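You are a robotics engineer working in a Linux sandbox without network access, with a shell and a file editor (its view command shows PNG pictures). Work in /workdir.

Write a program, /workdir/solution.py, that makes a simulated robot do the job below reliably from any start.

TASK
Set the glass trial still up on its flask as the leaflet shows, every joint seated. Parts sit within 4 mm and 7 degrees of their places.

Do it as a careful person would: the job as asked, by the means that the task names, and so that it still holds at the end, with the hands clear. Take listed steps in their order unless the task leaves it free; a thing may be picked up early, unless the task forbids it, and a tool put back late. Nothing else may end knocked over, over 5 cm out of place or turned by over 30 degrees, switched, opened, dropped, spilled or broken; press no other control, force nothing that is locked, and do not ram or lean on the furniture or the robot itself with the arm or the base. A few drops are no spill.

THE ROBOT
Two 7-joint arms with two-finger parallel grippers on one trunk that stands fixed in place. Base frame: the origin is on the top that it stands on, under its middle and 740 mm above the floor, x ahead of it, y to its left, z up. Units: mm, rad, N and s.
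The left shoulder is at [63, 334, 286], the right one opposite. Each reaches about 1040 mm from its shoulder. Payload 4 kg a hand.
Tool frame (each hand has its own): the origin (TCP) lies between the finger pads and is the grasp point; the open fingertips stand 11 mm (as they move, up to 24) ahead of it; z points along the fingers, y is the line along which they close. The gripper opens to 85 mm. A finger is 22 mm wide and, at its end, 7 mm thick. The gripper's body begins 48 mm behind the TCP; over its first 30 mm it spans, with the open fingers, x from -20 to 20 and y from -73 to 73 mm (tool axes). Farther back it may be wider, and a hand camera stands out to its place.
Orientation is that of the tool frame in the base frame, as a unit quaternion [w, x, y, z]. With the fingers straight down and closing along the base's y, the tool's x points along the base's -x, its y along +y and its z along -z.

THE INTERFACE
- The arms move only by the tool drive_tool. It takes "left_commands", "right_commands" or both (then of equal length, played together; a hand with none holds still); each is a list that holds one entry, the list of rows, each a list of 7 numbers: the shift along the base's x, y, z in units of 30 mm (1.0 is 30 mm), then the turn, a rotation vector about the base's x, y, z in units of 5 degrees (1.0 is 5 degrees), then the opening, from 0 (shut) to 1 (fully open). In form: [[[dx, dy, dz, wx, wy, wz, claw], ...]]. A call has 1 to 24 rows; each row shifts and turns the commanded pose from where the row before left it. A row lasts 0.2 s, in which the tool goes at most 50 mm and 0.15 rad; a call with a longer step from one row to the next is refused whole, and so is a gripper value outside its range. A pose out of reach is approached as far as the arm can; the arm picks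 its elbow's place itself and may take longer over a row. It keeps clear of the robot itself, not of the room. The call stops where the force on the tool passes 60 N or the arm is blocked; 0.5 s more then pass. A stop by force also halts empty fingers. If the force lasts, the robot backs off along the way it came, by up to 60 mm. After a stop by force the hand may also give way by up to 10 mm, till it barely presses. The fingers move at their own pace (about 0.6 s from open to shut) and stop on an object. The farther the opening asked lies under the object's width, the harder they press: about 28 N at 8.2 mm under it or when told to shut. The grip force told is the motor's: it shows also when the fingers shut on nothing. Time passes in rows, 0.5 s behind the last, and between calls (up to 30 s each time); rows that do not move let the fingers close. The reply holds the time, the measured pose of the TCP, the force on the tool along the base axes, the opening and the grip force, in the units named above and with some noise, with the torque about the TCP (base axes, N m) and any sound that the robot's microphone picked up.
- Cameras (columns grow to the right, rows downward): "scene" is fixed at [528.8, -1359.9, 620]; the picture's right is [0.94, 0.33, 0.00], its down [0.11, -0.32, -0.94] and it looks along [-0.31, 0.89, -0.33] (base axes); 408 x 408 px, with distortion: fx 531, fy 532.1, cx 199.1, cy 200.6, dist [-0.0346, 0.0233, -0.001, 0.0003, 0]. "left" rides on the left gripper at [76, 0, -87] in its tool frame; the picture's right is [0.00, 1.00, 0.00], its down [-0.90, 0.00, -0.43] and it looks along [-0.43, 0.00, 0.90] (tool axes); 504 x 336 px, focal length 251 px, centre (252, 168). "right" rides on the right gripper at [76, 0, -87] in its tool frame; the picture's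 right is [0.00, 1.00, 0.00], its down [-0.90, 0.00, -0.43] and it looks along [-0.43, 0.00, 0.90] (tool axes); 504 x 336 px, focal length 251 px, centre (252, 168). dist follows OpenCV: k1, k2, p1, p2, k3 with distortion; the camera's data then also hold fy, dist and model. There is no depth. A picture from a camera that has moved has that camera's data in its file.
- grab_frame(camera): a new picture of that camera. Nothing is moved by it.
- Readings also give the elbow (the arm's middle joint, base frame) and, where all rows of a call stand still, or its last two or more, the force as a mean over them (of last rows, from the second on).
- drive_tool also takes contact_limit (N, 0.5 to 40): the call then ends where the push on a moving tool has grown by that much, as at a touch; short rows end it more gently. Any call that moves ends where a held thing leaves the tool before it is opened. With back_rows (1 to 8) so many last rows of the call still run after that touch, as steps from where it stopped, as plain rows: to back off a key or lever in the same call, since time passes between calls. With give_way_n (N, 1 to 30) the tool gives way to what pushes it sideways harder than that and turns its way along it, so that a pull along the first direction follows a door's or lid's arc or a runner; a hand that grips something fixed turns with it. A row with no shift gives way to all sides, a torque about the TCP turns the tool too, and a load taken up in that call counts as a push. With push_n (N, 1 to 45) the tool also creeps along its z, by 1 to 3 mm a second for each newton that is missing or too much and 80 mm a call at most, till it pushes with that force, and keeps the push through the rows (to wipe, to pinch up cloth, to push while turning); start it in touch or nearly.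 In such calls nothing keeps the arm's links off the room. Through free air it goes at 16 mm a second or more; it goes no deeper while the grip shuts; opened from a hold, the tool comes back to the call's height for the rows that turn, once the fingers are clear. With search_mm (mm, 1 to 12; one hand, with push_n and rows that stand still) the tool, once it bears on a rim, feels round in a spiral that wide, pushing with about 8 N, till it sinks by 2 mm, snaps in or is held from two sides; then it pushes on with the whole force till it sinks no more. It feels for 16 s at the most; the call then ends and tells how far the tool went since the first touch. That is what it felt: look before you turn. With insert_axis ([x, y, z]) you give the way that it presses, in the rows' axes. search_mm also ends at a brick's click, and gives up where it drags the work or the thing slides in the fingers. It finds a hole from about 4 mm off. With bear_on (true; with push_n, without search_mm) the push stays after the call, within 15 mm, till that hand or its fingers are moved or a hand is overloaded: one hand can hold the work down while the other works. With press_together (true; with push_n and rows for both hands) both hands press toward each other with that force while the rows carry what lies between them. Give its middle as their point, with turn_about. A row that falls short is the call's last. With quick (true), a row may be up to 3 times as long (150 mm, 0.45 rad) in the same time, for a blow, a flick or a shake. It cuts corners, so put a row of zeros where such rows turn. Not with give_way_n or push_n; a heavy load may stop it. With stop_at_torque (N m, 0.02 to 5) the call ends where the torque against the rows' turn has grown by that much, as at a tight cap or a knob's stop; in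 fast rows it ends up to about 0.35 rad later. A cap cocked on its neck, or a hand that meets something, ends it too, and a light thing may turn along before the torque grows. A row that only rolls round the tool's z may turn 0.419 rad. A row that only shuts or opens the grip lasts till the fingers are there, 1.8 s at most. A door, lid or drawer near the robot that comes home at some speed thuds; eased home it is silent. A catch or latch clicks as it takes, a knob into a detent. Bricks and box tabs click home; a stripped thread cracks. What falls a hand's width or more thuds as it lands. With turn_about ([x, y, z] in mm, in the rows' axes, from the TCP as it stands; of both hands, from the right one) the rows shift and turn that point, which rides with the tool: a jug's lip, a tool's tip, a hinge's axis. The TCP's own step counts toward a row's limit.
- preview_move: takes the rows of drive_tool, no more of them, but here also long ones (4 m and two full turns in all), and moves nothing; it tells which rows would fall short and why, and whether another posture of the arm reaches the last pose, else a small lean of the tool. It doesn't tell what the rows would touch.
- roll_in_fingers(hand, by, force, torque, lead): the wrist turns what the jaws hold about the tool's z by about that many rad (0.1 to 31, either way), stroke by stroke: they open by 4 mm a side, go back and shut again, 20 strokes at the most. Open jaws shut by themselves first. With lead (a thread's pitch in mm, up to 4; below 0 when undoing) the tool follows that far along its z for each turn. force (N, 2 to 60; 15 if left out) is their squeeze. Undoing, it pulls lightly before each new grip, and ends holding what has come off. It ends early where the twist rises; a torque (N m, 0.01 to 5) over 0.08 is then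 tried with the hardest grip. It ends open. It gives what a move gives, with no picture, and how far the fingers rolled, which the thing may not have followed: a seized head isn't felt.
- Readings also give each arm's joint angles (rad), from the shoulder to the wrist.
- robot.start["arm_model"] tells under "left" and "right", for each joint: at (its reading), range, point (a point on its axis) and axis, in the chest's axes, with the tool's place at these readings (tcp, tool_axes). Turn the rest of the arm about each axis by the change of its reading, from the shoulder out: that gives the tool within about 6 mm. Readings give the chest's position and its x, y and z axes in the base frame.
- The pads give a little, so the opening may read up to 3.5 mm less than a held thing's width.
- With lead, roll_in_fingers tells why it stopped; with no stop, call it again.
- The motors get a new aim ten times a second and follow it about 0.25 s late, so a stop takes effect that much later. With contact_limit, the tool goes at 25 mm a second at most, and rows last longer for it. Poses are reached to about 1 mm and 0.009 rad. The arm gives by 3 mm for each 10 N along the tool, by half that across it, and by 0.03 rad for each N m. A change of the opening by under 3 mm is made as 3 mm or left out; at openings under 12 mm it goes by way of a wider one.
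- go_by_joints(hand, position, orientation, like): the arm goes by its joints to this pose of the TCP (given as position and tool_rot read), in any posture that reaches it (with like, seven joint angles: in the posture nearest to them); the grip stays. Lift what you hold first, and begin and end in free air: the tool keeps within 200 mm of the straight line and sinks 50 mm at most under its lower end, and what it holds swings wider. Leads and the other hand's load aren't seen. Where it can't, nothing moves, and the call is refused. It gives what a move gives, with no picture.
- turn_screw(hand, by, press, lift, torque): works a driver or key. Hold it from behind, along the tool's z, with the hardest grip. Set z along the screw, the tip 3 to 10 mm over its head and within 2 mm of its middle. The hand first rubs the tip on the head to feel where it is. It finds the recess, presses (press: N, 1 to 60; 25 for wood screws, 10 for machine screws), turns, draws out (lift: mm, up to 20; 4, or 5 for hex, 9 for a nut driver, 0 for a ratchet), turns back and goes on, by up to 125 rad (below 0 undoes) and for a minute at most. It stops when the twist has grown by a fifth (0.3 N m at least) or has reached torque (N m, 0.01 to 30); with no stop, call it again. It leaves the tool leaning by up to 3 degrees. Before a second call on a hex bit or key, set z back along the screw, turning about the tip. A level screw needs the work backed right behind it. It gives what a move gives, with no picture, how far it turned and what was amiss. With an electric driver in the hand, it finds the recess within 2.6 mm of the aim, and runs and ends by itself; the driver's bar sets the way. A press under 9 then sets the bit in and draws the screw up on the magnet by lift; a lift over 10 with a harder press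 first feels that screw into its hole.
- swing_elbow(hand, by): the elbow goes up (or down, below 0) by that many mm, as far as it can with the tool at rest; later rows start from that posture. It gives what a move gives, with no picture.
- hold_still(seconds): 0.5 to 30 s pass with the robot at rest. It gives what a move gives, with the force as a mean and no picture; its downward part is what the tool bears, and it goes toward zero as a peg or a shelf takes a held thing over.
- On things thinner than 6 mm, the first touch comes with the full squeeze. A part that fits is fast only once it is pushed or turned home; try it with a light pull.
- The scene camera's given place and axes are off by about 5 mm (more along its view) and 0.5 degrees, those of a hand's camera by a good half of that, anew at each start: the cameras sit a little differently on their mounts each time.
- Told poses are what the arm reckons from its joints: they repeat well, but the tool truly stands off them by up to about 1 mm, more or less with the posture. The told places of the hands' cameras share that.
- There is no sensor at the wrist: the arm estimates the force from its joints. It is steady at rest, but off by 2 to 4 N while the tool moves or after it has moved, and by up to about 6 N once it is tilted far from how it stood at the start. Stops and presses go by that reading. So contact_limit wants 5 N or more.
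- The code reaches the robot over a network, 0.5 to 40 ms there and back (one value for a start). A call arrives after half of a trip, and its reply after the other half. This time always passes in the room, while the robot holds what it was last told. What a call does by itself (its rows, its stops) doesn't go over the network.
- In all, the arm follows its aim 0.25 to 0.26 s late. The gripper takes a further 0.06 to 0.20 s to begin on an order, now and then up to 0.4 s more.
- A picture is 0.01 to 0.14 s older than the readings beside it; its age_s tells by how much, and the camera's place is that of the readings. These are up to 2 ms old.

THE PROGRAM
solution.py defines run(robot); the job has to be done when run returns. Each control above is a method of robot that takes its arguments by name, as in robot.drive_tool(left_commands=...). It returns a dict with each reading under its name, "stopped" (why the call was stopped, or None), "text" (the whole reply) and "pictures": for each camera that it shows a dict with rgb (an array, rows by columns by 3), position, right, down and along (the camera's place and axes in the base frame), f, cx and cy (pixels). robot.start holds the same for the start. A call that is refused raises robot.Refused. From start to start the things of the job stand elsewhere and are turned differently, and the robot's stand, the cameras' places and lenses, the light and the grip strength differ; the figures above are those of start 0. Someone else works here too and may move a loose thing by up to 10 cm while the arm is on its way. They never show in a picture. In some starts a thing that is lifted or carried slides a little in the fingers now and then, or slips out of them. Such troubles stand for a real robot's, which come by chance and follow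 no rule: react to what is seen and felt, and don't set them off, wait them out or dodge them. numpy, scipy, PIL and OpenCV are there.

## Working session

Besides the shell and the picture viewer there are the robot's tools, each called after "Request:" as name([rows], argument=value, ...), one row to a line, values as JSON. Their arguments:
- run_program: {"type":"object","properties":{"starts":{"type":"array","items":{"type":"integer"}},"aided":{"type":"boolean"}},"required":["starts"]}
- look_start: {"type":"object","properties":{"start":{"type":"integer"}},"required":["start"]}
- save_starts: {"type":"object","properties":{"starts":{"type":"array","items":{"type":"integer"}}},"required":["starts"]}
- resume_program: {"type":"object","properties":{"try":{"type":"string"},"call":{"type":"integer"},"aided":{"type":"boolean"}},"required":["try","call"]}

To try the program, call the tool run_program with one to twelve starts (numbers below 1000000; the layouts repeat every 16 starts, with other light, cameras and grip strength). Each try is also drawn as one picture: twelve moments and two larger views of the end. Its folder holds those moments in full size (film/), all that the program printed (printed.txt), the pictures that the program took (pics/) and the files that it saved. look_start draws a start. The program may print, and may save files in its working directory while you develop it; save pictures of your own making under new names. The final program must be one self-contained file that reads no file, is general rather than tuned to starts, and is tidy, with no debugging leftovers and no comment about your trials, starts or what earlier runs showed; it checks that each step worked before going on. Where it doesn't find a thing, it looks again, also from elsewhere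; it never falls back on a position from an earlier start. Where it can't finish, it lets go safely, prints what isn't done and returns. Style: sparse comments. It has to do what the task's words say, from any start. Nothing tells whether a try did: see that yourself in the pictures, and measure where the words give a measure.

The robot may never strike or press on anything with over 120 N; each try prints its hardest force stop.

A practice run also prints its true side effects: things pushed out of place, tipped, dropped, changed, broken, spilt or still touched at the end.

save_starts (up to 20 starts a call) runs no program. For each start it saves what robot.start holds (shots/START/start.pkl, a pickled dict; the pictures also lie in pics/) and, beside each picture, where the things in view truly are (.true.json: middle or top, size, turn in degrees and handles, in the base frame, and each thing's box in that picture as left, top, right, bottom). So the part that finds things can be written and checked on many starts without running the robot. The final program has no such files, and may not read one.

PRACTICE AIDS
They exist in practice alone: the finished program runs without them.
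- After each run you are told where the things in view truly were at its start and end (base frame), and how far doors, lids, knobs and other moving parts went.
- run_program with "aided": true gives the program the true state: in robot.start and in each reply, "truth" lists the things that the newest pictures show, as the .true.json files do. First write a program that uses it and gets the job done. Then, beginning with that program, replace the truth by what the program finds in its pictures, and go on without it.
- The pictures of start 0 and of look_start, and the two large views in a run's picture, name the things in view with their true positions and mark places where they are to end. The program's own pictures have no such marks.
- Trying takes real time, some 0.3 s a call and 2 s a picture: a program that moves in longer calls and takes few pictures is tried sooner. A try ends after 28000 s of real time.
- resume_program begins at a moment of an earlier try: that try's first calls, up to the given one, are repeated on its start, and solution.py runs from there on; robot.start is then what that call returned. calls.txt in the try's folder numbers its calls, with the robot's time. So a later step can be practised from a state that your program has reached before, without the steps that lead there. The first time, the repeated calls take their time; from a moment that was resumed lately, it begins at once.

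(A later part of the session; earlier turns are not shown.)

View /workdir/pics/a.png

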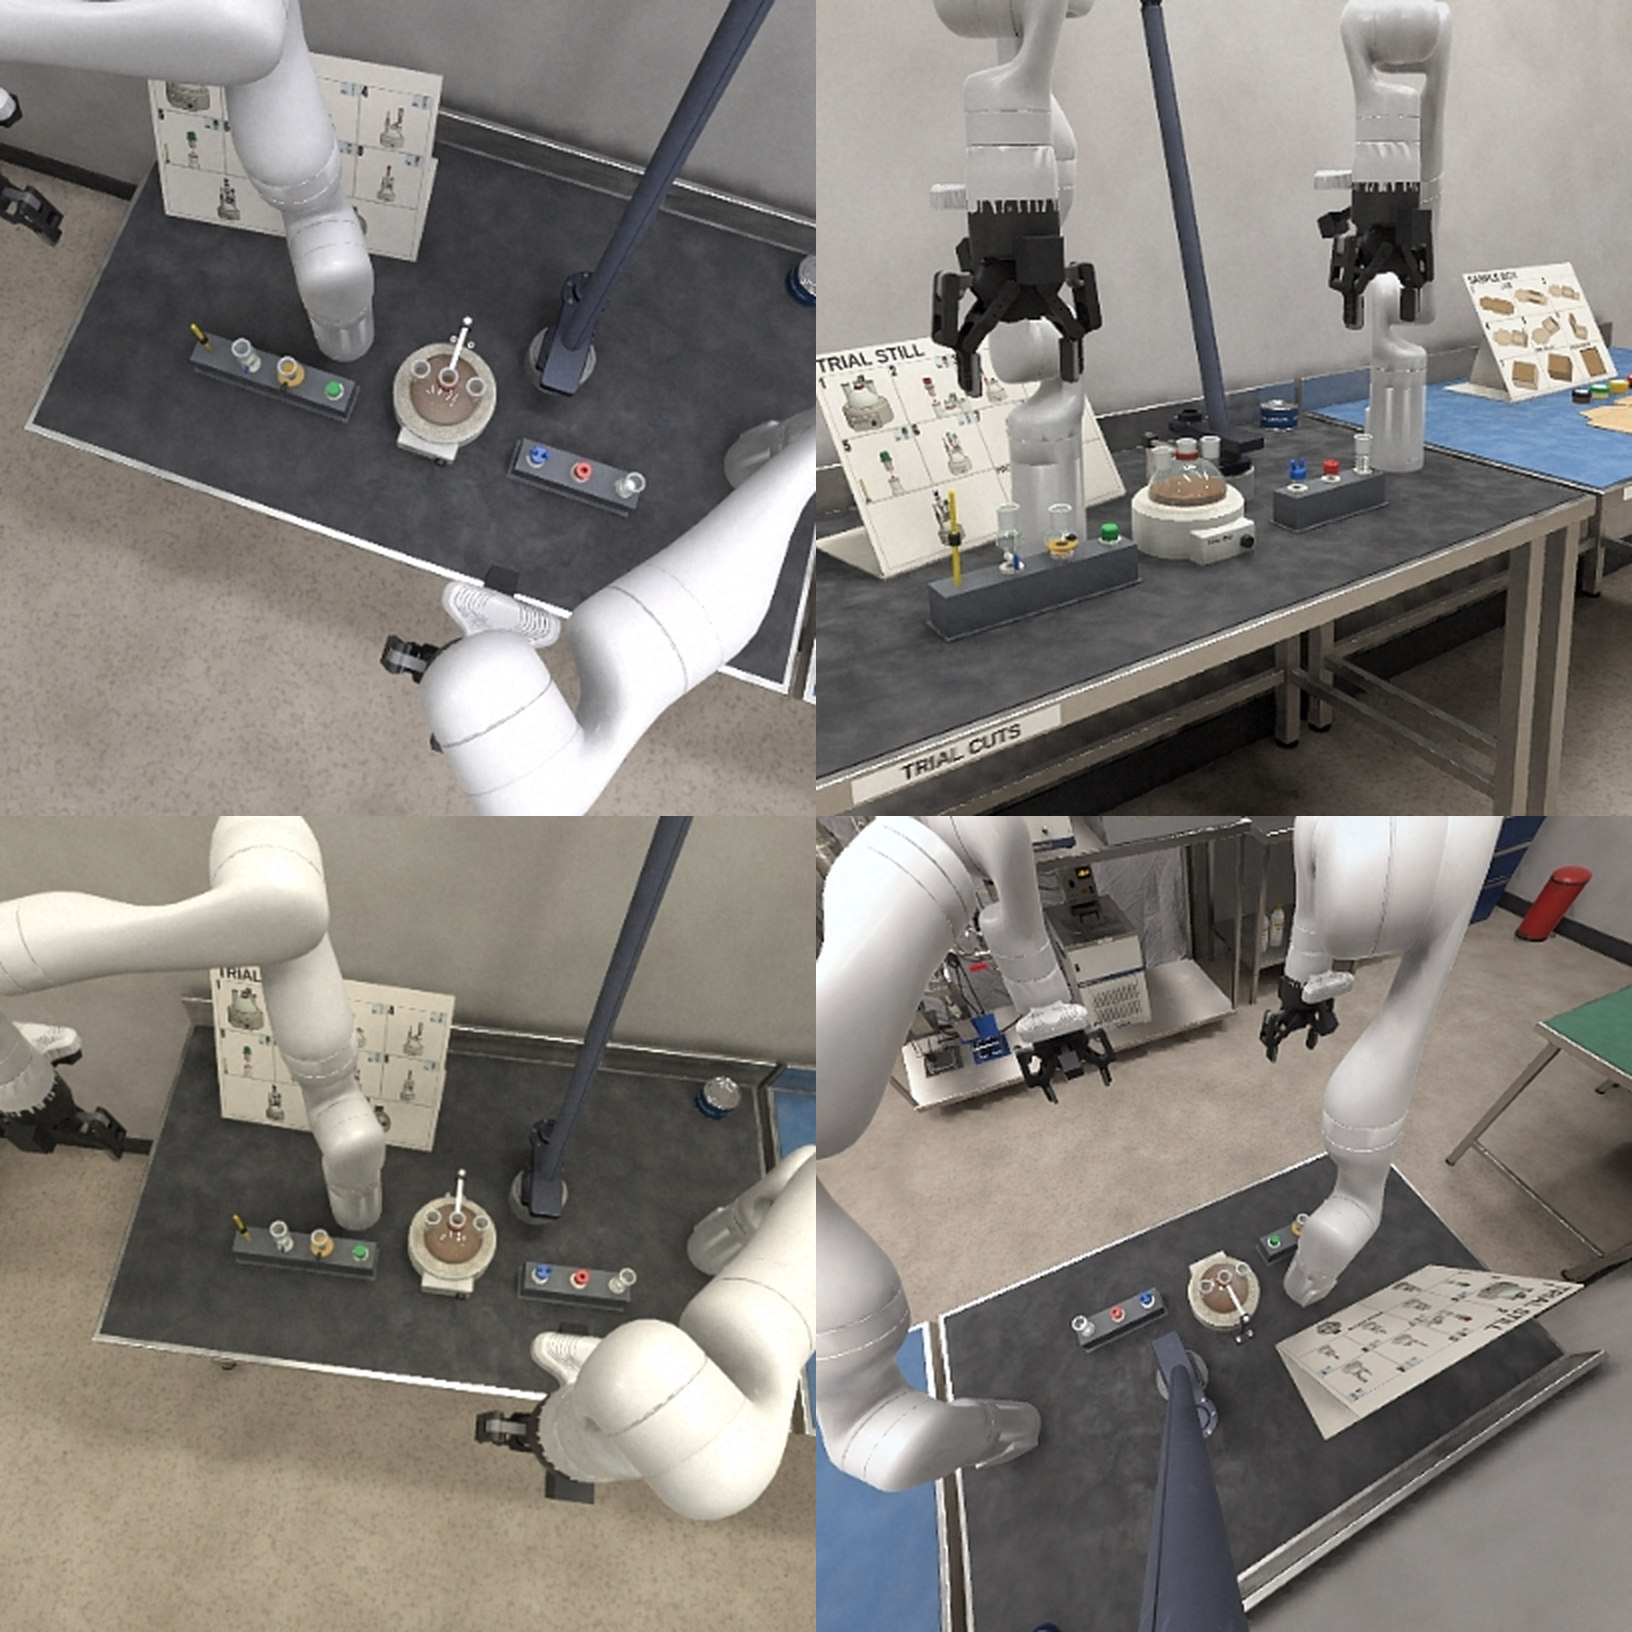

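```bash
cd /workdir; mkdir -p dev; cat > dev/cam.py <<'E'
import numpy as np, json, cv2, pickle
def load(p): 
    c=json.load(open(p)); return c
def Rm(c): return np.array([c['right'],c['down'],c['along']],float)
def ray(c,u,v):
    K=np.array([[c['f'],0,c['cx']],[0,c.get('fy',c['f']),c['cy']],[0,0,1.]])
    x,y=cv2.undistortPoints(np.array([[[u,v]]],float),K,np.array(c.get('dist',[0]*5),float))[0,0]
    d=Rm(c).T@np.array([x,y,1]); return np.array(c['position'],float),d/np.linalg.norm(d)
def proj(c,P):
    P=np.atleast_2d(P).astype(float)
    q=(P-np.array(c['position']))@Rm(c).T
    K=np.array([[c['f'],0,c['cx']],[0,c.get('fy',c['f']),c['cy']],[0,0,1.]])
    return cv2.projectPoints(q,np.zeros(3),np.zeros(3),K,np.array(c.get('dist',[0]*5),float))[0][:,0]
def onz(c,u,v,z):
    o,d=ray(c,u,v); return o+d*(z-o[2])/d[2]
def tri(rs):
    A=np.zeros((3,3));b=np.zeros(3)
    for o,d in rs:
        M=np.eye(3)-np.outer(d,d);A+=M;b+=M@o
    p=np.linalg.solve(A,b)
    return p,[round(float(np.linalg.norm(np.cross(p-o,d))),1) for o,d in rs]
E
cat > dev/t1.py <<'E'
from cam import *
np.set_printoptions(precision=1,suppress=True)
C={i:load(f'../shots/{i}/pics/000_scene.json') for i in range(16)}
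def r(i,x,y):
    k={1:0,3:1,13:2,9:3}.get(i)
    if k is None: return ray(C[i],x/4,y/4)
    return ray(C[i],(x-816*(k%2))/2,(y-816*(k//2))/2)
print('BL',tri([r(0,195,1300),r(1,165,215),r(3,886,578),r(13,222,1117),r(9,1436,1265)]))
print('BR',tri([r(1,416,260),r(3,1126,497),r(13,434,1150),r(9,1275,1343)]))
print('TR',tri([r(0,372,608),r(1,443,76),r(13,454,996),r(9,1350,1408)]))
print('neck c',tri([r(0,817,852),r(1,448,378),r(3,1186,440),r(13,457,1220),r(9,1226,1277)]))
print('neck r',tri([r(0,795,877),r(1,421,370),r(3,1162,449),r(13,432,1217),r(9,1242,1269)]))
print('neck l',tri([r(0,835,837),r(1,476,386),r(3,1210,437),r(13,482,1224),r(9,1208,1283)]))
print('rod',tri([r(1,467,321),r(13,461,1173),r(9,1246,1336)]))
print('mast',tri([r(1,592,310),r(13,549,1175),r(3,1215,430)]))
print('mast tip',tri([r(1,560,391),r(13,545,1215),r(9,1165,1335)]))
print('table',onz(C[1],25/2,428/2,0),onz(C[1],790/2,690/2,0))
E
cd dev; python3 t1.py
```

```text
BL (array([ -32.8, -599.1,   50.3]), [20.5, 57.2, 101.7, 35.1, 23.2])
BR (array([ -36.2, -205.1,   63.7]), [61.0, 64.9, 12.5, 13.6])
TR (array([-176.9, -221.6,  304.4]), [26.7, 59.2, 12.1, 37.5])
neck c (array([ 114.2, -151.5,  139.7]), [7.7, 2.1, 19.3, 12.3, 12.9])
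neck r (array([ 114.1, -190.2,  135.9]), [6.3, 1.8, 18.0, 13.8, 10.7])
neck l (array([ 115.3, -112.8,  138.2]), [8.5, 5.2, 19.9, 10.3, 9.8])
rod (array([  -5.3, -154.5,   59.2]), [0.5, 7.2, 7.4])
mast (array([-23. ,   5.6, 113. ]), [33.6, 29.1, 17.1])
mast tip (array([63.3, -3.2, 82.4]), [8.1, 8.4, 1.4])
table [ 358.8 -745.4    0. ] [348.5 445.4   0. ]
```

```bash
cd /workdir; cat > dev/lib.py <<'E'
import numpy as np, cv2, pickle, json
from scipy.spatial.transform import Rotation as Rot
np.set_printoptions(precision=2,suppress=True,linewidth=160)
DOWN=np.diag([-1.,1,-1])
def rz(d): return Rot.from_euler('z',d,degrees=True).as_matrix()
def ry(d): return Rot.from_euler('y',d,degrees=True).as_matrix()
def rx(d): return Rot.from_euler('x',d,degrees=True).as_matrix()
def q2R(q): return Rot.from_quat([q[1],q[2],q[3],q[0]]).as_matrix()
def R2q(R):
    q=Rot.from_matrix(R).as_quat(); return [float(q[3]),float(q[0]),float(q[1]),float(q[2])]
CAMP=np.array([76.,0,-87]); _a=np.radians(25.45)
CAMR=np.array([[0,1,0],[-np.cos(_a),0,-np.sin(_a)],[-np.sin(_a),0,np.cos(_a)]])
def look_pose(eye,target,right=None):
    a=np.array(target,float)-eye; a/=np.linalg.norm(a)
    if right is None: r=np.cross(a,[0,0,1.])
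    else: r=np.array(right,float)-a*(a@right)
    r/=np.linalg.norm(r); d=np.cross(a,r)
    R=np.array([r,d,a]).T@CAMR
    return np.array(eye,float)-R@CAMP,R
class B:
    def __init__(s,robot):
        s.r=robot; s.last=robot.start; s.claw={h:min(1,robot.start[h+'_gripper_width']/85) for h in('left','right')}; s.n=0
    def pose(s,h): return np.array(s.last[h+'_position'],float),q2R(s.last[h+'_tool_rot'])
    def rows(s,h,p,R,claw,step,rs):
        p0,R0=s.pose(h)
        p=p0 if p is None else np.array(p,float); R=R0 if R is None else R
        w=Rot.from_matrix(R@R0.T).as_rotvec()
        n=max(1,int(np.ceil(max(np.linalg.norm(p-p0)/step,np.linalg.norm(w)/rs))))
        return [[float(x) for x in [*((p-p0)/30/n),*(np.degrees(w)/5/n),claw]]]*n
    def move(s,h,p=None,R=None,claw=None,step=40,rs=0.13,**kw):
        if claw is not None: s.claw[h]=claw
        rows=s.rows(h,p,R,s.claw[h],step,rs)
        for i in range(0,len(rows),24):
            s.last=s.r.drive_tool(**{h+'_commands':[rows[i:i+24]]},**kw)
            if s.last['stopped']: break
        s.say(h,p,R); return s.last
    def say(s,h,p=None,R=None):
        p1,R1=s.pose(h); L=s.last
        print(h,'t',L['clock'],'at',p1,'err',None if p is None else p1-p,None if R is None else np.degrees(Rot.from_matrix(R1@R.T).as_rotvec()),'F',L[h+'_force'],'w',L[h+'_gripper_width'],L[h+'_grasp_force'],'q',L[h+'_joint angles'],L['stopped'])
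    def joints(s,h,p,R,like=None):
        kw={} if like is None else {'like':[float(x) for x in like]}
        try:
            s.last=s.r.go_by_joints(hand=h,position=[float(x) for x in p],orientation=R2q(R),**kw); s.say(h,p,R); return True
        except s.r.Refused as e:
            print('refused',e); return False
    def grab(s,cam,name):
        r=s.r.grab_frame(camera=cam); pic=r['pictures'][cam]
        d=dict(pic); 
        if cam!='scene': d['tcp']=s.last[cam+'_position']; d['rot']=s.last[cam+'_tool_rot']; d['w']=s.last[cam+'_gripper_width']
        pickle.dump(d,open(name+'.pkl','wb'))
        cv2.imwrite(name+'.png',np.asarray(pic['rgb'])[:,:,::-1]); return pic
E
cat > dev/kin.py <<'E'
import numpy as np,pickle
from scipy.spatial.transform import Rotation as Rot
S=pickle.load(open('/workdir/shots/0/start.pkl','rb'))
class Arm:
    def __init__(s,h):
        m=S['arm_model'][h]; s.at=np.array(m['at']); s.rng=np.array(m['range']); c=np.array([0,0,285.9])
        s.pt=np.array(m['point'])+c; s.ax=np.array(m['axis']); s.ax/=np.linalg.norm(s.ax,axis=1)[:,None]
        s.tcp=np.array(m['tcp'])+c; s.R=Rot.from_matrix(np.array(m['tool_axes']).T).as_matrix()
    def fk(s,q):
        R=np.eye(3);t=np.zeros(3);P=[];A=[]
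        for i in range(7):
            P.append(R@s.pt[i]+t);A.append(R@s.ax[i])
            Ri=Rot.from_rotvec(A[-1]*(q[i]-s.at[i])).as_matrix()
            t=Ri@(t-P[-1])+P[-1];R=Ri@R
        return R@s.tcp+t,R@s.R,np.array(P),np.array(A)
    def ik(s,p,R,q0,it=150):
        q=np.array(q0,float)
        for k in range(it):
            pp,RR,P,A=s.fk(q)
            e=np.r_[(p-pp)/300,Rot.from_matrix(R@RR.T).as_rotvec()]
            if np.linalg.norm(e)<1e-4: break
            J=np.vstack([np.cross(A,pp-P).T/300,A.T])
            fr=np.ones(7,bool)
            for _ in range(3):
                Jf=J*fr; dq=Jf.T@np.linalg.solve(Jf@Jf.T+1e-3*np.eye(6),e)
                bad=((q>=s.rng[:,1]-0.021)&(dq>0))|((q<=s.rng[:,0]+0.021)&(dq<0))
                if not (bad&fr).any(): break
                fr&=~bad
            dq*=min(1,0.3/max(1e-9,abs(dq).max()))
            q=np.clip(q+dq,s.rng[:,0]+0.02,s.rng[:,1]-0.02)
        return q,np.linalg.norm(e)
    def sols(s,p,R,n=30,seed=0):
        rg=np.random.default_rng(seed);o=[]
        for i in range(n):
            q,e=s.ik(p,R,rg.uniform(s.rng[:,0],s.rng[:,1])*0.8,60)
            if e<1e-3: o.append(q)
        return o
E
cat > dev/t2.py <<'E'
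from lib import *; from kin import *
for h in('left','right'):
    a=Arm(h); q0=a.at
    for name,p in dict(therm=(165,-502,130),funnel=(166,-437,110),head=(165,-371,100),stop=(165,-305,62),cold=(165,5,80),adap=(165,71,70),col=(165,137,95),neck=(114,-151,170),top=(114,-151,330),nl=(114,-113,170),nr=(114,-190,170)).items():
        out=[]
        for yaw in (0,90,180,-90):
            q,e=a.ik(np.array(p,float),rz(yaw)@DOWN,q0)
            out.append((yaw,round(e,3),q if e<1e-3 else None))
        print(h,name,[(o[0],o[1]) for o in out],out[0][2])
E
cd dev; python3 t2.py
```

```text
left therm [(0, np.float64(0.272)), (90, np.float64(0.272)), (180, np.float64(0.273)), (-90, np.float64(0.319))] None
left funnel [(0, np.float64(0.117)), (90, np.float64(0.117)), (180, np.float64(2.052)), (-90, np.float64(0.15))] None
left head [(0, np.float64(0.0)), (90, np.float64(0.0)), (180, np.float64(1.696)), (-90, np.float64(0.003))] [ 1.43  1.22  0.04  0.42 -0.03  1.5   1.73]
left stop [(0, np.float64(0.0)), (90, np.float64(0.0)), (180, np.float64(0.0)), (-90, np.float64(0.0))] [ 1.41  1.02  0.02  0.99 -0.02  1.13  1.75]
left cold [(0, np.float64(0.0)), (90, np.float64(0.0)), (180, np.float64(0.263)), (-90, np.float64(0.0))] [ 1.23  0.46 -0.04  2.17  0.03  0.52  1.85]
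left adap [(0, np.float64(0.0)), (90, np.float64(0.0)), (180, np.float64(0.163)), (-90, np.float64(0.0))] [ 1.15  0.41 -0.03  2.37  0.04  0.37  1.92]
left col [(0, np.float64(0.0)), (90, np.float64(0.0)), (180, np.float64(0.081)), (-90, np.float64(0.0))] [ 1.01  0.24 -0.07  2.51  0.04  0.39  2.03]
left neck [(0, np.float64(0.0)), (90, np.float64(0.0)), (180, np.float64(0.464)), (-90, np.float64(0.0))] [ 1.42  0.55 -0.05  1.58  0.03  1.01  1.66]
left top [(0, np.float64(0.0)), (90, np.float64(0.0)), (180, np.float64(0.566)), (-90, np.float64(0.0))] [ 1.41  0.42 -0.08  1.25  0.03  1.47  1.66]
left nl [(0, np.float64(0.0)), (90, np.float64(0.0)), (180, np.float64(0.395)), (-90, np.float64(0.0))] [ 1.4   0.47 -0.07  1.72  0.04  0.95  1.66]
left nr [(0, np.float64(0.0)), (90, np.float64(0.0)), (180, np.float64(0.536)), (-90, np.float64(0.0))] [ 1.44  0.62 -0.04  1.44  0.03  1.08  1.66]
right therm [(0, np.float64(0.0)), (90, np.float64(0.0)), (180, np.float64(0.0)), (-90, np.float64(0.0))] [-0.61  0.08  0.45  2.51 -0.06  0.56 -2.03]
right funnel [(0, np.float64(0.105)), (90, np.float64(0.105)), (180, np.float64(0.105)), (-90, np.float64(0.106))] None
right head [(0, np.float64(0.202)), (90, np.float64(0.201)), (180, np.float64(0.201)), (-90, np.float64(0.203))] None
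right stop [(0, np.float64(0.297)), (90, np.float64(0.266)), (180, np.float64(0.266)), (-90, np.float64(0.271))] None
right cold [(0, np.float64(0.0)), (90, np.float64(0.0)), (180, np.float64(0.0)), (-90, np.float64(0.699))] [-1.09 -1.44 -1.25  2.11 -1.29  1.77 -3.03]
right adap [(0, np.float64(0.107)), (90, np.float64(0.0)), (180, np.float64(0.0)), (-90, np.float64(0.859))] None
right col [(0, np.float64(0.244)), (90, np.float64(0.0)), (180, np.float64(0.0)), (-90, np.float64(1.011))] None
right neck [(0, np.float64(0.0)), (90, np.float64(0.0)), (180, np.float64(0.0)), (-90, np.float64(0.18))] [-0.72 -0.87 -1.01  2.43 -0.73  1.34 -3.03]
right top [(0, np.float64(0.0)), (90, np.float64(0.0)), (180, np.float64(0.0)), (-90, np.float64(0.312))] [-0.71 -0.86 -0.65  2.01 -0.5   1.85 -3.03]
right nl [(0, np.float64(0.0)), (90, np.float64(0.0)), (180, np.float64(0.0)), (-90, np.float64(0.298))] [-0.79 -0.99 -1.06  2.34 -0.82  1.49 -3.03]
right nr [(0, np.float64(0.0)), (90, np.float64(0.0)), (180, np.float64(0.0)), (-90, np.float64(0.067))] [-0.63 -0.75 -0.92  2.5  -0.61  1.22 -3.03]
```

```bash
cd /workdir/dev; cat >> t1.py <<'E'
def z0(i,x,y,z=0):
    o,d=r(i,x,y); return o+d*(z-o[2])/d[2]
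print('BL',z0(0,195,1300),z0(1,165,215),z0(3,886,578),z0(13,222,1117),z0(9,1436,1265))
print('BR',z0(0,540,1050),z0(1,416,260),z0(3,1126,497),z0(13,434,1150),z0(9,1275,1343))
for z in (250,280,310): print('TR',z0(0,372,608,z),z0(1,443,76,z),z0(13,454,996,z),z0(9,1350,1408,z))
E
python3 t1.py | tail -5
```

```text
BL [ -89.7 -556.6    0. ] [ -43.2 -685.1    0. ] [ -26.  -501.7    0. ] [ -97.2 -642.1    0. ] [ -52.3 -644.     0. ]
BR [ -48.1 -226.7    0. ] [-101.6 -266.4    0. ] [-108.2  -84.9   -0. ] [ -79.6 -215.4    0. ] [ -35.7 -205.8   -0. ]
TR [-232.8  -91.6  250. ] [-257.1 -286.5  250. ] [-236.4 -212.8  250. ] [-175.5 -199.8  250. ]
TR [-171.  -194.4  280. ] [-234.3 -280.9  280. ] [-209.4 -212.6  280. ] [-171.4 -190.6  280. ]
TR [-109.3 -297.2  310. ] [-211.5 -275.2  310. ] [-182.4 -212.4  310. ] [-167.3 -181.4  310. ]
```

```bash
cd /workdir/dev; cat > t3.py <<'E'
from lib import *; from kin import *
def views(BL,BR,TR,cells):
    BL,BR,TR=map(lambda x:np.array(x,float),(BL,BR,TR)); u=BR-BL; v=TR-BR; v-=u*(u@v)/(u@u); n=np.cross(u,v); n/=np.linalg.norm(n)
    o=[]
    for (a,b,d,up,side) in cells:
        t=BL+a*u+b*v; dirn=n+np.array([0,side,up]); dirn/=np.linalg.norm(dirn)
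        o.append(look_pose(t+d*dirn,t))
    return o
plans={}
for st,h,geo,cells,q0 in [
 (1,'right',((-43,-685,0),(-101,-266,0),(-220,-278,295)),[(.25,.6,260,.3,-.2),(.125,.74,150,.3,0),(.375,.74,150,.3,-.2),(.125,.45,150,.4,0),(.375,.45,150,.4,-.2),(.25,.17,150,.8,-.1)],[-0.98,0.08,0.3,1.9,0,1.3,1.3]),
 (3,'left',((-26,-501,0),(-108,-85,0),(-230,-110,295)),[(.8,.6,280,.4,0),(.875,.74,150,.3,-.1),(.625,.74,160,.3,.4),(.875,.48,160,.6,-.1),(.625,.48,180,.7,.5),(.8,.17,220,1.6,0)],[1.3,0.4,0,1.5,0,1.5,-1.4])]:
    a=Arm(h); q=q0; plans[st]=[]
    for p,R in views(*geo,cells):
        q,e=a.ik(p,R,q); P=a.fk(q)[2]
        print(st,p,R[:,2],q,round(e,4),'elb',P[3],'wr',P[5])
        plans[st].append((h,p.round(1).tolist(),R.round(5).tolist(),q.round(3).tolist()))
open('plans.txt','w').write(repr(plans))
E
python3 t3.py
```

```text
1 [   9.48 -601.04  239.81] [-0.98  0.08 -0.19] [-1.33  0.89 -0.69  2.04  0.85  1.98  3.03] 0.0 elb [ 130.38 -647.49  553.11] wr [ 312.51 -625.33  297.86]
1 [ -88.59 -637.93  215.9 ] [-0.97 -0.13 -0.18] [-1.51  0.91 -0.63  2.31  1.22  1.85  3.01] 0.0 elb [  73.43 -659.26  547.73] wr [ 212.75 -596.44  273.03]
1 [-102.77 -543.94  216.05] [-0.98  0.08 -0.19] [-1.51  0.91 -0.65  2.41  0.98  1.77  2.82] 0.0 elb [  73.24 -660.26  546.48] wr [ 200.27 -568.23  274.07]
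1 [ -54.21 -633.17  133.68] [-0.96 -0.13 -0.25] [-1.42  1.12 -0.62  2.24  1.22  1.79  2.84] 0.0 elb [ 110.72 -703.14  473.9 ] wr [ 242.68 -592.3   211.  ]
1 [ -68.39 -539.19  133.84] [-0.96  0.08 -0.25] [-1.42  1.14 -0.64  2.34  1.    1.69  2.63] 0.0 elb [ 109.22 -708.56  463.15] wr [ 230.1  -563.11  212.05]
1 [ -29.15 -581.61   61.48] [-0.89 -0.03 -0.45] [-1.43  1.2  -0.69  2.27  1.19  1.62  2.69] 0.0 elb [ 107.41 -718.38  441.04] wr [ 247.62 -573.65  199.76]
3 [ -19.19 -153.93  263.05] [-0.95 -0.19 -0.26] [ 1.51  0.95  0.75  2.1  -1.44  2.02 -3.03] 0.3682 elb [ 87.35 -13.27 527.91] wr [266.08   6.56 269.99]
3 [-138.57 -150.53  216.87] [-0.98 -0.08 -0.2 ] [ 1.4   0.83  0.11  2.1  -1.61  1.53 -3.03] 0.391 elb [117.89  23.98 568.95] wr [151.25 -37.72 262.46]
3 [-118.86 -227.61  218.37] [-0.84 -0.53 -0.13] [ 0.67  1.35 -1.19  2.   -1.74  0.3  -3.03] 0.0001 elb [388.16  84.62 382.4 ] wr [139.66 -62.01 257.49]
3 [-100.61 -143.74  156.43] [-0.92 -0.08 -0.37] [ 0.64  1.84 -1.81  1.77 -2.17 -0.96 -2.27] 0.0 elb [394.07  96.81 179.49] wr [ 185.19 -118.95  272.61]
3 [ -78.94 -209.83  166.83] [-0.76 -0.57 -0.32] [ 0.66  1.17 -1.01  2.08 -1.93  0.35 -2.95] 0.0 elb [368.49  98.83 454.96] wr [155.73 -33.55 265.05]
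3 [ -39.7  -157.97  135.73] [-0.75 -0.15 -0.64] [ 0.58  1.52 -1.63  1.77 -2.19 -0.92 -2.37] 0.0 elb [417.1  108.43 311.62] wr [ 193.82 -111.84  333.54]
```

```bash
cd /workdir/dev; sed -i 's/o.append(look_pose(t+d\*dirn,t))/o.append(look_pose(t+d*dirn,t,np.cross(dirn,[0,0,1.])))/' t3.py; python3 t3.py
```

```text
1 [ -27.36 -598.12  290.19] [-0.47  0.04 -0.88] [-1.01  0.01  0.36  2.04  0.49  1.28  1.1 ] 0.0 elb [  57.53 -337.04  706.72] wr [ 118.72 -609.73  562.8 ]
1 [-125.04 -642.98  266.39] [-0.47 -0.07 -0.88] [-1.2   0.06  0.54  2.08  0.56  0.93  1.55] 0.0 elb [  64.83 -360.11  705.69] wr [  20.91 -622.7   538.56]
1 [-139.6  -541.02  266.43] [-0.47  0.04 -0.88] [-1.19 -0.13  0.56  2.23  0.65  1.07  1.33] 0.0 elb [  35.51 -286.47  703.83] wr [   6.47 -552.59  539.04]
1 [ -93.92 -638.67  181.6 ] [-0.41 -0.06 -0.91] [-1.17  0.21  0.58  2.23  0.49  0.66  1.49] 0.0 elb [  90.21 -418.06  696.37] wr [  33.68 -620.95  463.01]
1 [-108.51 -536.01  181.63] [-0.41  0.03 -0.91] [-1.1   0.04  0.69  2.42  0.62  0.72  1.24] 0.0 elb [  63.03 -351.38  706.26] wr [  19.03 -546.12  463.44]
1 [ -78.36 -583.06   99.94] [-0.22 -0.01 -0.98] [-1.44  0.33  0.51  2.41  0.13  0.36  1.83] 0.0 elb [  71.61 -467.83  683.41] wr [ -11.29 -580.96  402.08]
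3 [ -59.06 -161.79  310.51] [-0.4  -0.08 -0.91] [ 1.48  0.4  -0.12  1.43 -0.38  1.24 -1.67] 0.0 elb [ 80.76 166.3  673.05] wr [  64.5  -137.38  593.22]
3 [-176.21 -153.79  266.63] [-0.46 -0.04 -0.89] [ 1.64  0.48 -0.2   1.49 -0.41  1.06 -1.71] 0.0 elb [ 52.7  136.57 659.59] wr [ -34.42 -141.49  541.47]
3 [-147.3  -245.8   270.94] [-0.44 -0.28 -0.85] [ 1.66  0.51 -0.08  1.46 -0.5   0.85 -2.02] 0.0 elb [ 47.8  126.93 654.31] wr [  -9.57 -157.73  533.75]
3 [-146.47 -147.7   198.67] [-0.29 -0.03 -0.96] [ 1.73  0.53 -0.12  1.56 -0.27  0.97 -1.78] 0.0 elb [ 31.6  119.55 649.25] wr [ -55.7  -139.82  494.45]
3 [-113.62 -235.84  211.82] [-0.28 -0.21 -0.94] [ 1.76  0.57  0.04  1.46 -0.35  0.88 -2.18] 0.0 elb [ 22.59 107.12 640.92] wr [ -26.3  -170.4   501.45]
3 [ -95.32 -168.93  161.99] [ 0.01  0.   -1.  ] [ 1.91  0.63  0.06  1.45 -0.03  1.07 -2.04] 0.0 elb [-18.3   93.06 624.78] wr [ -98.29 -169.54  471.47]
```

```bash
cd /workdir/dev; python3 - <<'E'
s=open('t3.py').read()
s=s.replace("[(.8,.6,280,.4,0),(.875,.74,150,.3,-.1),(.625,.74,160,.3,.4),(.875,.48,160,.6,-.1),(.625,.48,180,.7,.5),(.8,.17,220,1.6,0)]","[(.8,.6,280,.1,0),(.875,.74,170,-.1,-.3),(.625,.74,170,-.1,.2),(.875,.48,170,.1,-.3),(.625,.48,180,.2,.3),(.8,.17,200,.6,0),(.8,.6,280,.1,0)]")
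open('t3.py','w').write(s)
E
python3 t3.py | tail -7
cat > e1.py <<E
PLANS=$(cat plans.txt)
def run(robot):
    b=B(robot); st=1 if robot.start['right_position'][1]<-600 else 3
    for i,(h,p,R,q) in enumerate(PLANS[st]):
        R=Rot.from_matrix(R).as_matrix()
        if i==0:
            b.move(h,b.pose(h)[0]*[1,1,0]+[0,0,400],claw=1)
            b.joints(h,p,R,q)
        else: b.move(h,p,R,step=25)
        b.grab(h,f'leaf{st}_{i}')
    b.grab('scene','sc')
E
cat lib.py e1.py > ../solution.py
```

```text
3 [ -33.   -156.65  283.71] [-0.58 -0.12 -0.8 ] [ 1.26  0.44 -0.16  1.58 -0.62  1.18 -1.35] 0.0 elb [119.27 161.68 667.04] wr [ 148.15 -120.83  532.09]
3 [-141.98 -161.05  265.83] [-0.72  0.1  -0.68] [ 1.35  0.65 -0.29  1.44 -0.68  1.26 -1.19] 0.0 elb [120.04  84.87 622.69] wr [  82.39 -191.15  476.89]
3 [-123.8  -240.47  264.89] [-0.69 -0.29 -0.67] [ 1.35  0.57 -0.24  1.6  -0.9   0.87 -1.37] 0.0 elb [113.96 111.73 641.66] wr [  88.86 -151.38  471.36]
3 [-119.68 -153.51  196.91] [-0.59  0.08 -0.81] [ 1.42  0.65 -0.23  1.54 -0.56  1.1  -1.19] 0.0 elb [102.92  79.8  621.57] wr [  62.31 -177.9   446.06]
3 [ -96.99 -231.98  203.  ] [-0.5  -0.27 -0.82] [ 1.51  0.57 -0.1   1.63 -0.71  0.77 -1.59] 0.0001 elb [ 80.06 104.91 640.93] wr [  58.52 -149.63  457.6 ]
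3 [ -75.42 -165.01  136.41] [-0.3  -0.06 -0.95] [ 1.66  0.6  -0.01  1.67 -0.4   0.83 -1.59] 0.0 elb [ 45.07  92.64 633.1 ] wr [  16.18 -146.89  431.48]
3 [ -33.   -156.65  283.71] [-0.58 -0.12 -0.8 ] [ 1.28  0.44 -0.14  1.58 -0.63  1.18 -1.34] 0.0001 elb [116.47 161.28 667.29] wr [ 148.14 -120.81  532.08]
```

Request:
run_program(starts=[1,3])

```text
start 1: the program ran to its end; ended at 19 s after 14 calls; force stops 0; side effects: none; picture: runs/003_start1/film.png
truly, at the start (base frame, mm): packed column middle [165.0, 137.0, 66.0], turned 90.0 degrees; still head middle [171.0, -371.0, 68.0], turned 90.0 degrees; cold finger middle [165.0, 5.0, 51.0], turned 90.0 degrees; thermometer adapter middle [165.0, 71.0, 52.0], turned 90.0 degrees; thermometer middle [165.0, -502.0, 81.0], turned 90.0 degrees; feed funnel middle [166.0, -437.0, 76.0], turned 90.0 degrees; stopper middle [165.0, -305.0, 49.0], turned 90.0 degrees
truly, at the end (base frame, mm): packed column middle [165.0, 137.0, 66.0], turned 90.0 degrees; still head middle [171.0, -371.0, 68.0], turned 90.0 degrees; cold finger middle [165.0, 5.0, 51.0], turned 90.0 degrees; thermometer adapter middle [165.0, 71.0, 52.0], turned 90.0 degrees; thermometer middle [165.0, -502.0, 81.0], turned 90.0 degrees; feed funnel middle [166.0, -437.0, 76.0], turned 90.0 degrees; stopper middle [165.0, -305.0, 49.0], turned 90.0 degrees; trial still leaflet middle [-160.0, -483.0, 133.0], turned 97.0 degrees
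right t 0.9 at [ 166.9 -662.2  400.8] err [-0.1  0.1  0.8] None F [0.4, -1.2, -1.8] w 85.1 0.1 q [-0.977, 0.075, 0.316, 1.482, -0.023, 1.585, -1.848] None
right t 10.1 at [ -27.1 -598.3  290. ] err [ 0.3 -0.2 -0.2] [-0.12  0.09 -0.16] F [0.5, -0.5, 0.2] w 85.1 0.1 q [-1.052, 0.009, 0.318, 2.039, 0.494, 1.281, 1.098] None
right t 12.4 at [-124.3 -642.9  266.7] err [0.7 0.1 0.3] [ 0.11 -0.02  0.02] F [-0.1, 0.6, -1.0] w 85.1 0.0 q [-1.239, 0.063, 0.497, 2.073, 0.559, 0.939, 1.553] None
right t 14.7 at [-140.9 -541.   266.6] err [-1.3  0.   0.2] [0.08 0.08 0.15] F [0.5, -0.3, 0.1] w 85.1 0.1 q [-1.25, -0.119, 0.51, 2.231, 0.644, 1.058, 1.346] None
right t 16.4 at [ -93.7 -638.5  180.4] err [ 0.2  0.2 -1.2] [ 0.28  0.17 -0.08] F [-2.0, 0.6, 1.5] w 85.1 0.1 q [-1.236, 0.215, 0.501, 2.227, 0.518, 0.672, 1.456] None
right t 18.0 at [-108.8 -535.9  181.6] err [-0.3  0.1  0. ] [-0.6  -0.28  0.21] F [0.2, -0.6, 1.3] w 85.1 0.0 q [-1.218, 0.028, 0.576, 2.426, 0.632, 0.719, 1.229] None
right t 19.3 at [ -79.4 -583.5  100.4] err [-1.  -0.4  0.5] [ 0.37  0.31 -0.35] F [0.4, 0.8, 1.8] w 85.1 0.1 q [-1.499, 0.323, 0.431, 2.4, 0.215, 0.38, 1.731] None

start 3: the program ran to its end; ended at 22 s after 16 calls; force stops 0; side effects: none; picture: runs/003_start3/film.png
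truly, at the start (base frame, mm): packed column middle [165.0, 137.0, 66.0], turned 90.0 degrees; still head middle [171.0, -371.0, 68.0], turned 90.0 degrees; cold finger middle [165.0, 5.0, 51.0], turned 90.0 degrees; thermometer adapter middle [165.0, 71.0, 52.0], turned 90.0 degrees; thermometer middle [165.0, -502.0, 81.0], turned 90.0 degrees; feed funnel middle [166.0, -437.0, 76.0], turned 90.0 degrees; stopper middle [165.0, -305.0, 49.0], turned 90.0 degrees
truly, at the end (base frame, mm): packed column middle [165.0, 137.0, 66.0], turned 90.0 degrees; still head middle [171.0, -371.0, 68.0], turned 90.0 degrees; cold finger middle [165.0, 5.0, 51.0], turned 90.0 degrees; thermometer adapter middle [165.0, 71.0, 52.0], turned 90.0 degrees; thermometer middle [165.0, -502.0, 81.0], turned 90.0 degrees; feed funnel middle [166.0, -437.0, 76.0], turned 90.0 degrees; stopper middle [165.0, -305.0, 49.0], turned 90.0 degrees; trial still leaflet middle [-149.0, -338.0, 133.0], turned 102.0 degrees
left t 0.9 at [371.2 -57.6 399.9] err [-0.3  0.5 -0.1] None F [0.8, 0.2, -1.7] w 85.2 0.2 q [0.862, 0.459, -0.056, 0.967, 0.024, 1.716, 2.234] None
left t 12.0 at [ -33.1 -156.8  283.6] err [-0.1 -0.2 -0.1] [-0.1   0.05 -0.12] F [3.4, -0.2, 0.7] w 85.2 0.1 q [1.267, 0.44, -0.159, 1.581, -0.627, 1.18, -1.34] None
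left t 13.5 at [-142.8 -160.8  265.4] err [-0.8  0.2 -0.4] [ 0.03 -0.32  0.02] F [2.0, -0.3, -0.5] w 85.2 0.1 q [1.354, 0.646, -0.297, 1.438, -0.668, 1.258, -1.197] None
left t 15.1 at [-122.4 -240.1  265.4] err [1.4 0.4 0.5] [0.09 0.21 0.24] F [0.3, -1.8, 0.1] w 85.2 0.0 q [1.342, 0.567, -0.25, 1.6, -0.901, 0.871, -1.37] None
left t 16.8 at [-120.1 -153.3  196.7] err [-0.4  0.2 -0.2] [0.16 0.21 0.02] F [-0.4, -2.1, 1.2] w 85.2 0.0 q [1.417, 0.654, -0.241, 1.534, -0.555, 1.103, -1.192] None
left t 18.4 at [ -97.4 -231.9  202.9] err [-0.4  0.1 -0.1] [-0.02 -0.21 -0.09] F [1.6, 0.0, 0.8] w 85.2 0.1 q [1.504, 0.567, -0.11, 1.63, -0.696, 0.761, -1.602] None
left t 19.8 at [ -74.7 -165.   136.9] err [0.7 0.  0.5] [-0.2   0.13 -0.33] F [1.2, -1.0, 1.7] w 85.2 0.1 q [1.644, 0.599, -0.019, 1.669, -0.394, 0.824, -1.585] None
left t 21.9 at [ -33.4 -156.8  284.4] err [-0.4 -0.2  0.7] [ 0.17 -0.15  0.29] F [0.7, -0.3, -1.5] w 85.2 0.0 q [1.288, 0.435, -0.134, 1.583, -0.632, 1.182, -1.346] None
```

```bash
cd /workdir; ls runs/003_start1 runs/003_start1/*/ ; cat > dev/mont.py <<'E'
import sys,cv2,numpy as np
out=sys.argv[1]; cols=int(sys.argv[2]); sc=float(sys.argv[3]); fl=sys.argv[4]=='1'
ims=[cv2.imread(f) for f in sys.argv[5:]]
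ims=[cv2.resize(i[::-1,::-1] if fl else i,None,fx=sc,fy=sc,interpolation=cv2.INTER_CUBIC) for i in ims]
h=max(i.shape[0] for i in ims);w=max(i.shape[1] for i in ims)
W=np.zeros((h*((len(ims)+cols-1)//cols),w*cols,3),np.uint8)
for k,i in enumerate(ims):
    cv2.putText(i,sys.argv[5+k].split('/')[-1][:-4],(3,14),0,.5,(0,255,255),1)
    W[h*(k//cols):h*(k//cols)+i.shape[0],w*(k%cols):w*(k%cols)+i.shape[1]]=i
cv2.imwrite('/workdir/pics/'+out+'.png',W)
E
python3 dev/mont.py a 2 1.8 1 runs/003_start1/leaf*.png;python3 dev/mont.py b 2 1.8 1 runs/003_start3/leaf3_[0-5].png
```

```text
runs/003_start1:
calls.txt
film
film.png
leaf1_0.pkl
leaf1_0.png
leaf1_1.pkl
leaf1_1.png
leaf1_2.pkl
leaf1_2.png
leaf1_3.pkl
leaf1_3.png
leaf1_4.pkl
leaf1_4.png
leaf1_5.pkl
leaf1_5.png
pics
printed.txt
sc.pkl
sc.png
solution.py

runs/003_start1/film/:
00_0s.png
01_0s.png
02_10s.png
03_10s.png
04_10s.png
05_16s.png
06_16s.png
07_19s.png
08_19s.png
09_19s.png
10_19s.png
11_19s.png

runs/003_start1/pics/:
000_left.json
000_left.png
000_right.json
000_right.png
000_scene.json
000_scene.png
004_right.json
004_right.png
006_right.json
006_right.png
008_right.json
008_right.png
011_right.json
011_right.png
013_right.json
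013_right.png
015_right.json
015_right.png
016_scene.json
016_scene.png
```

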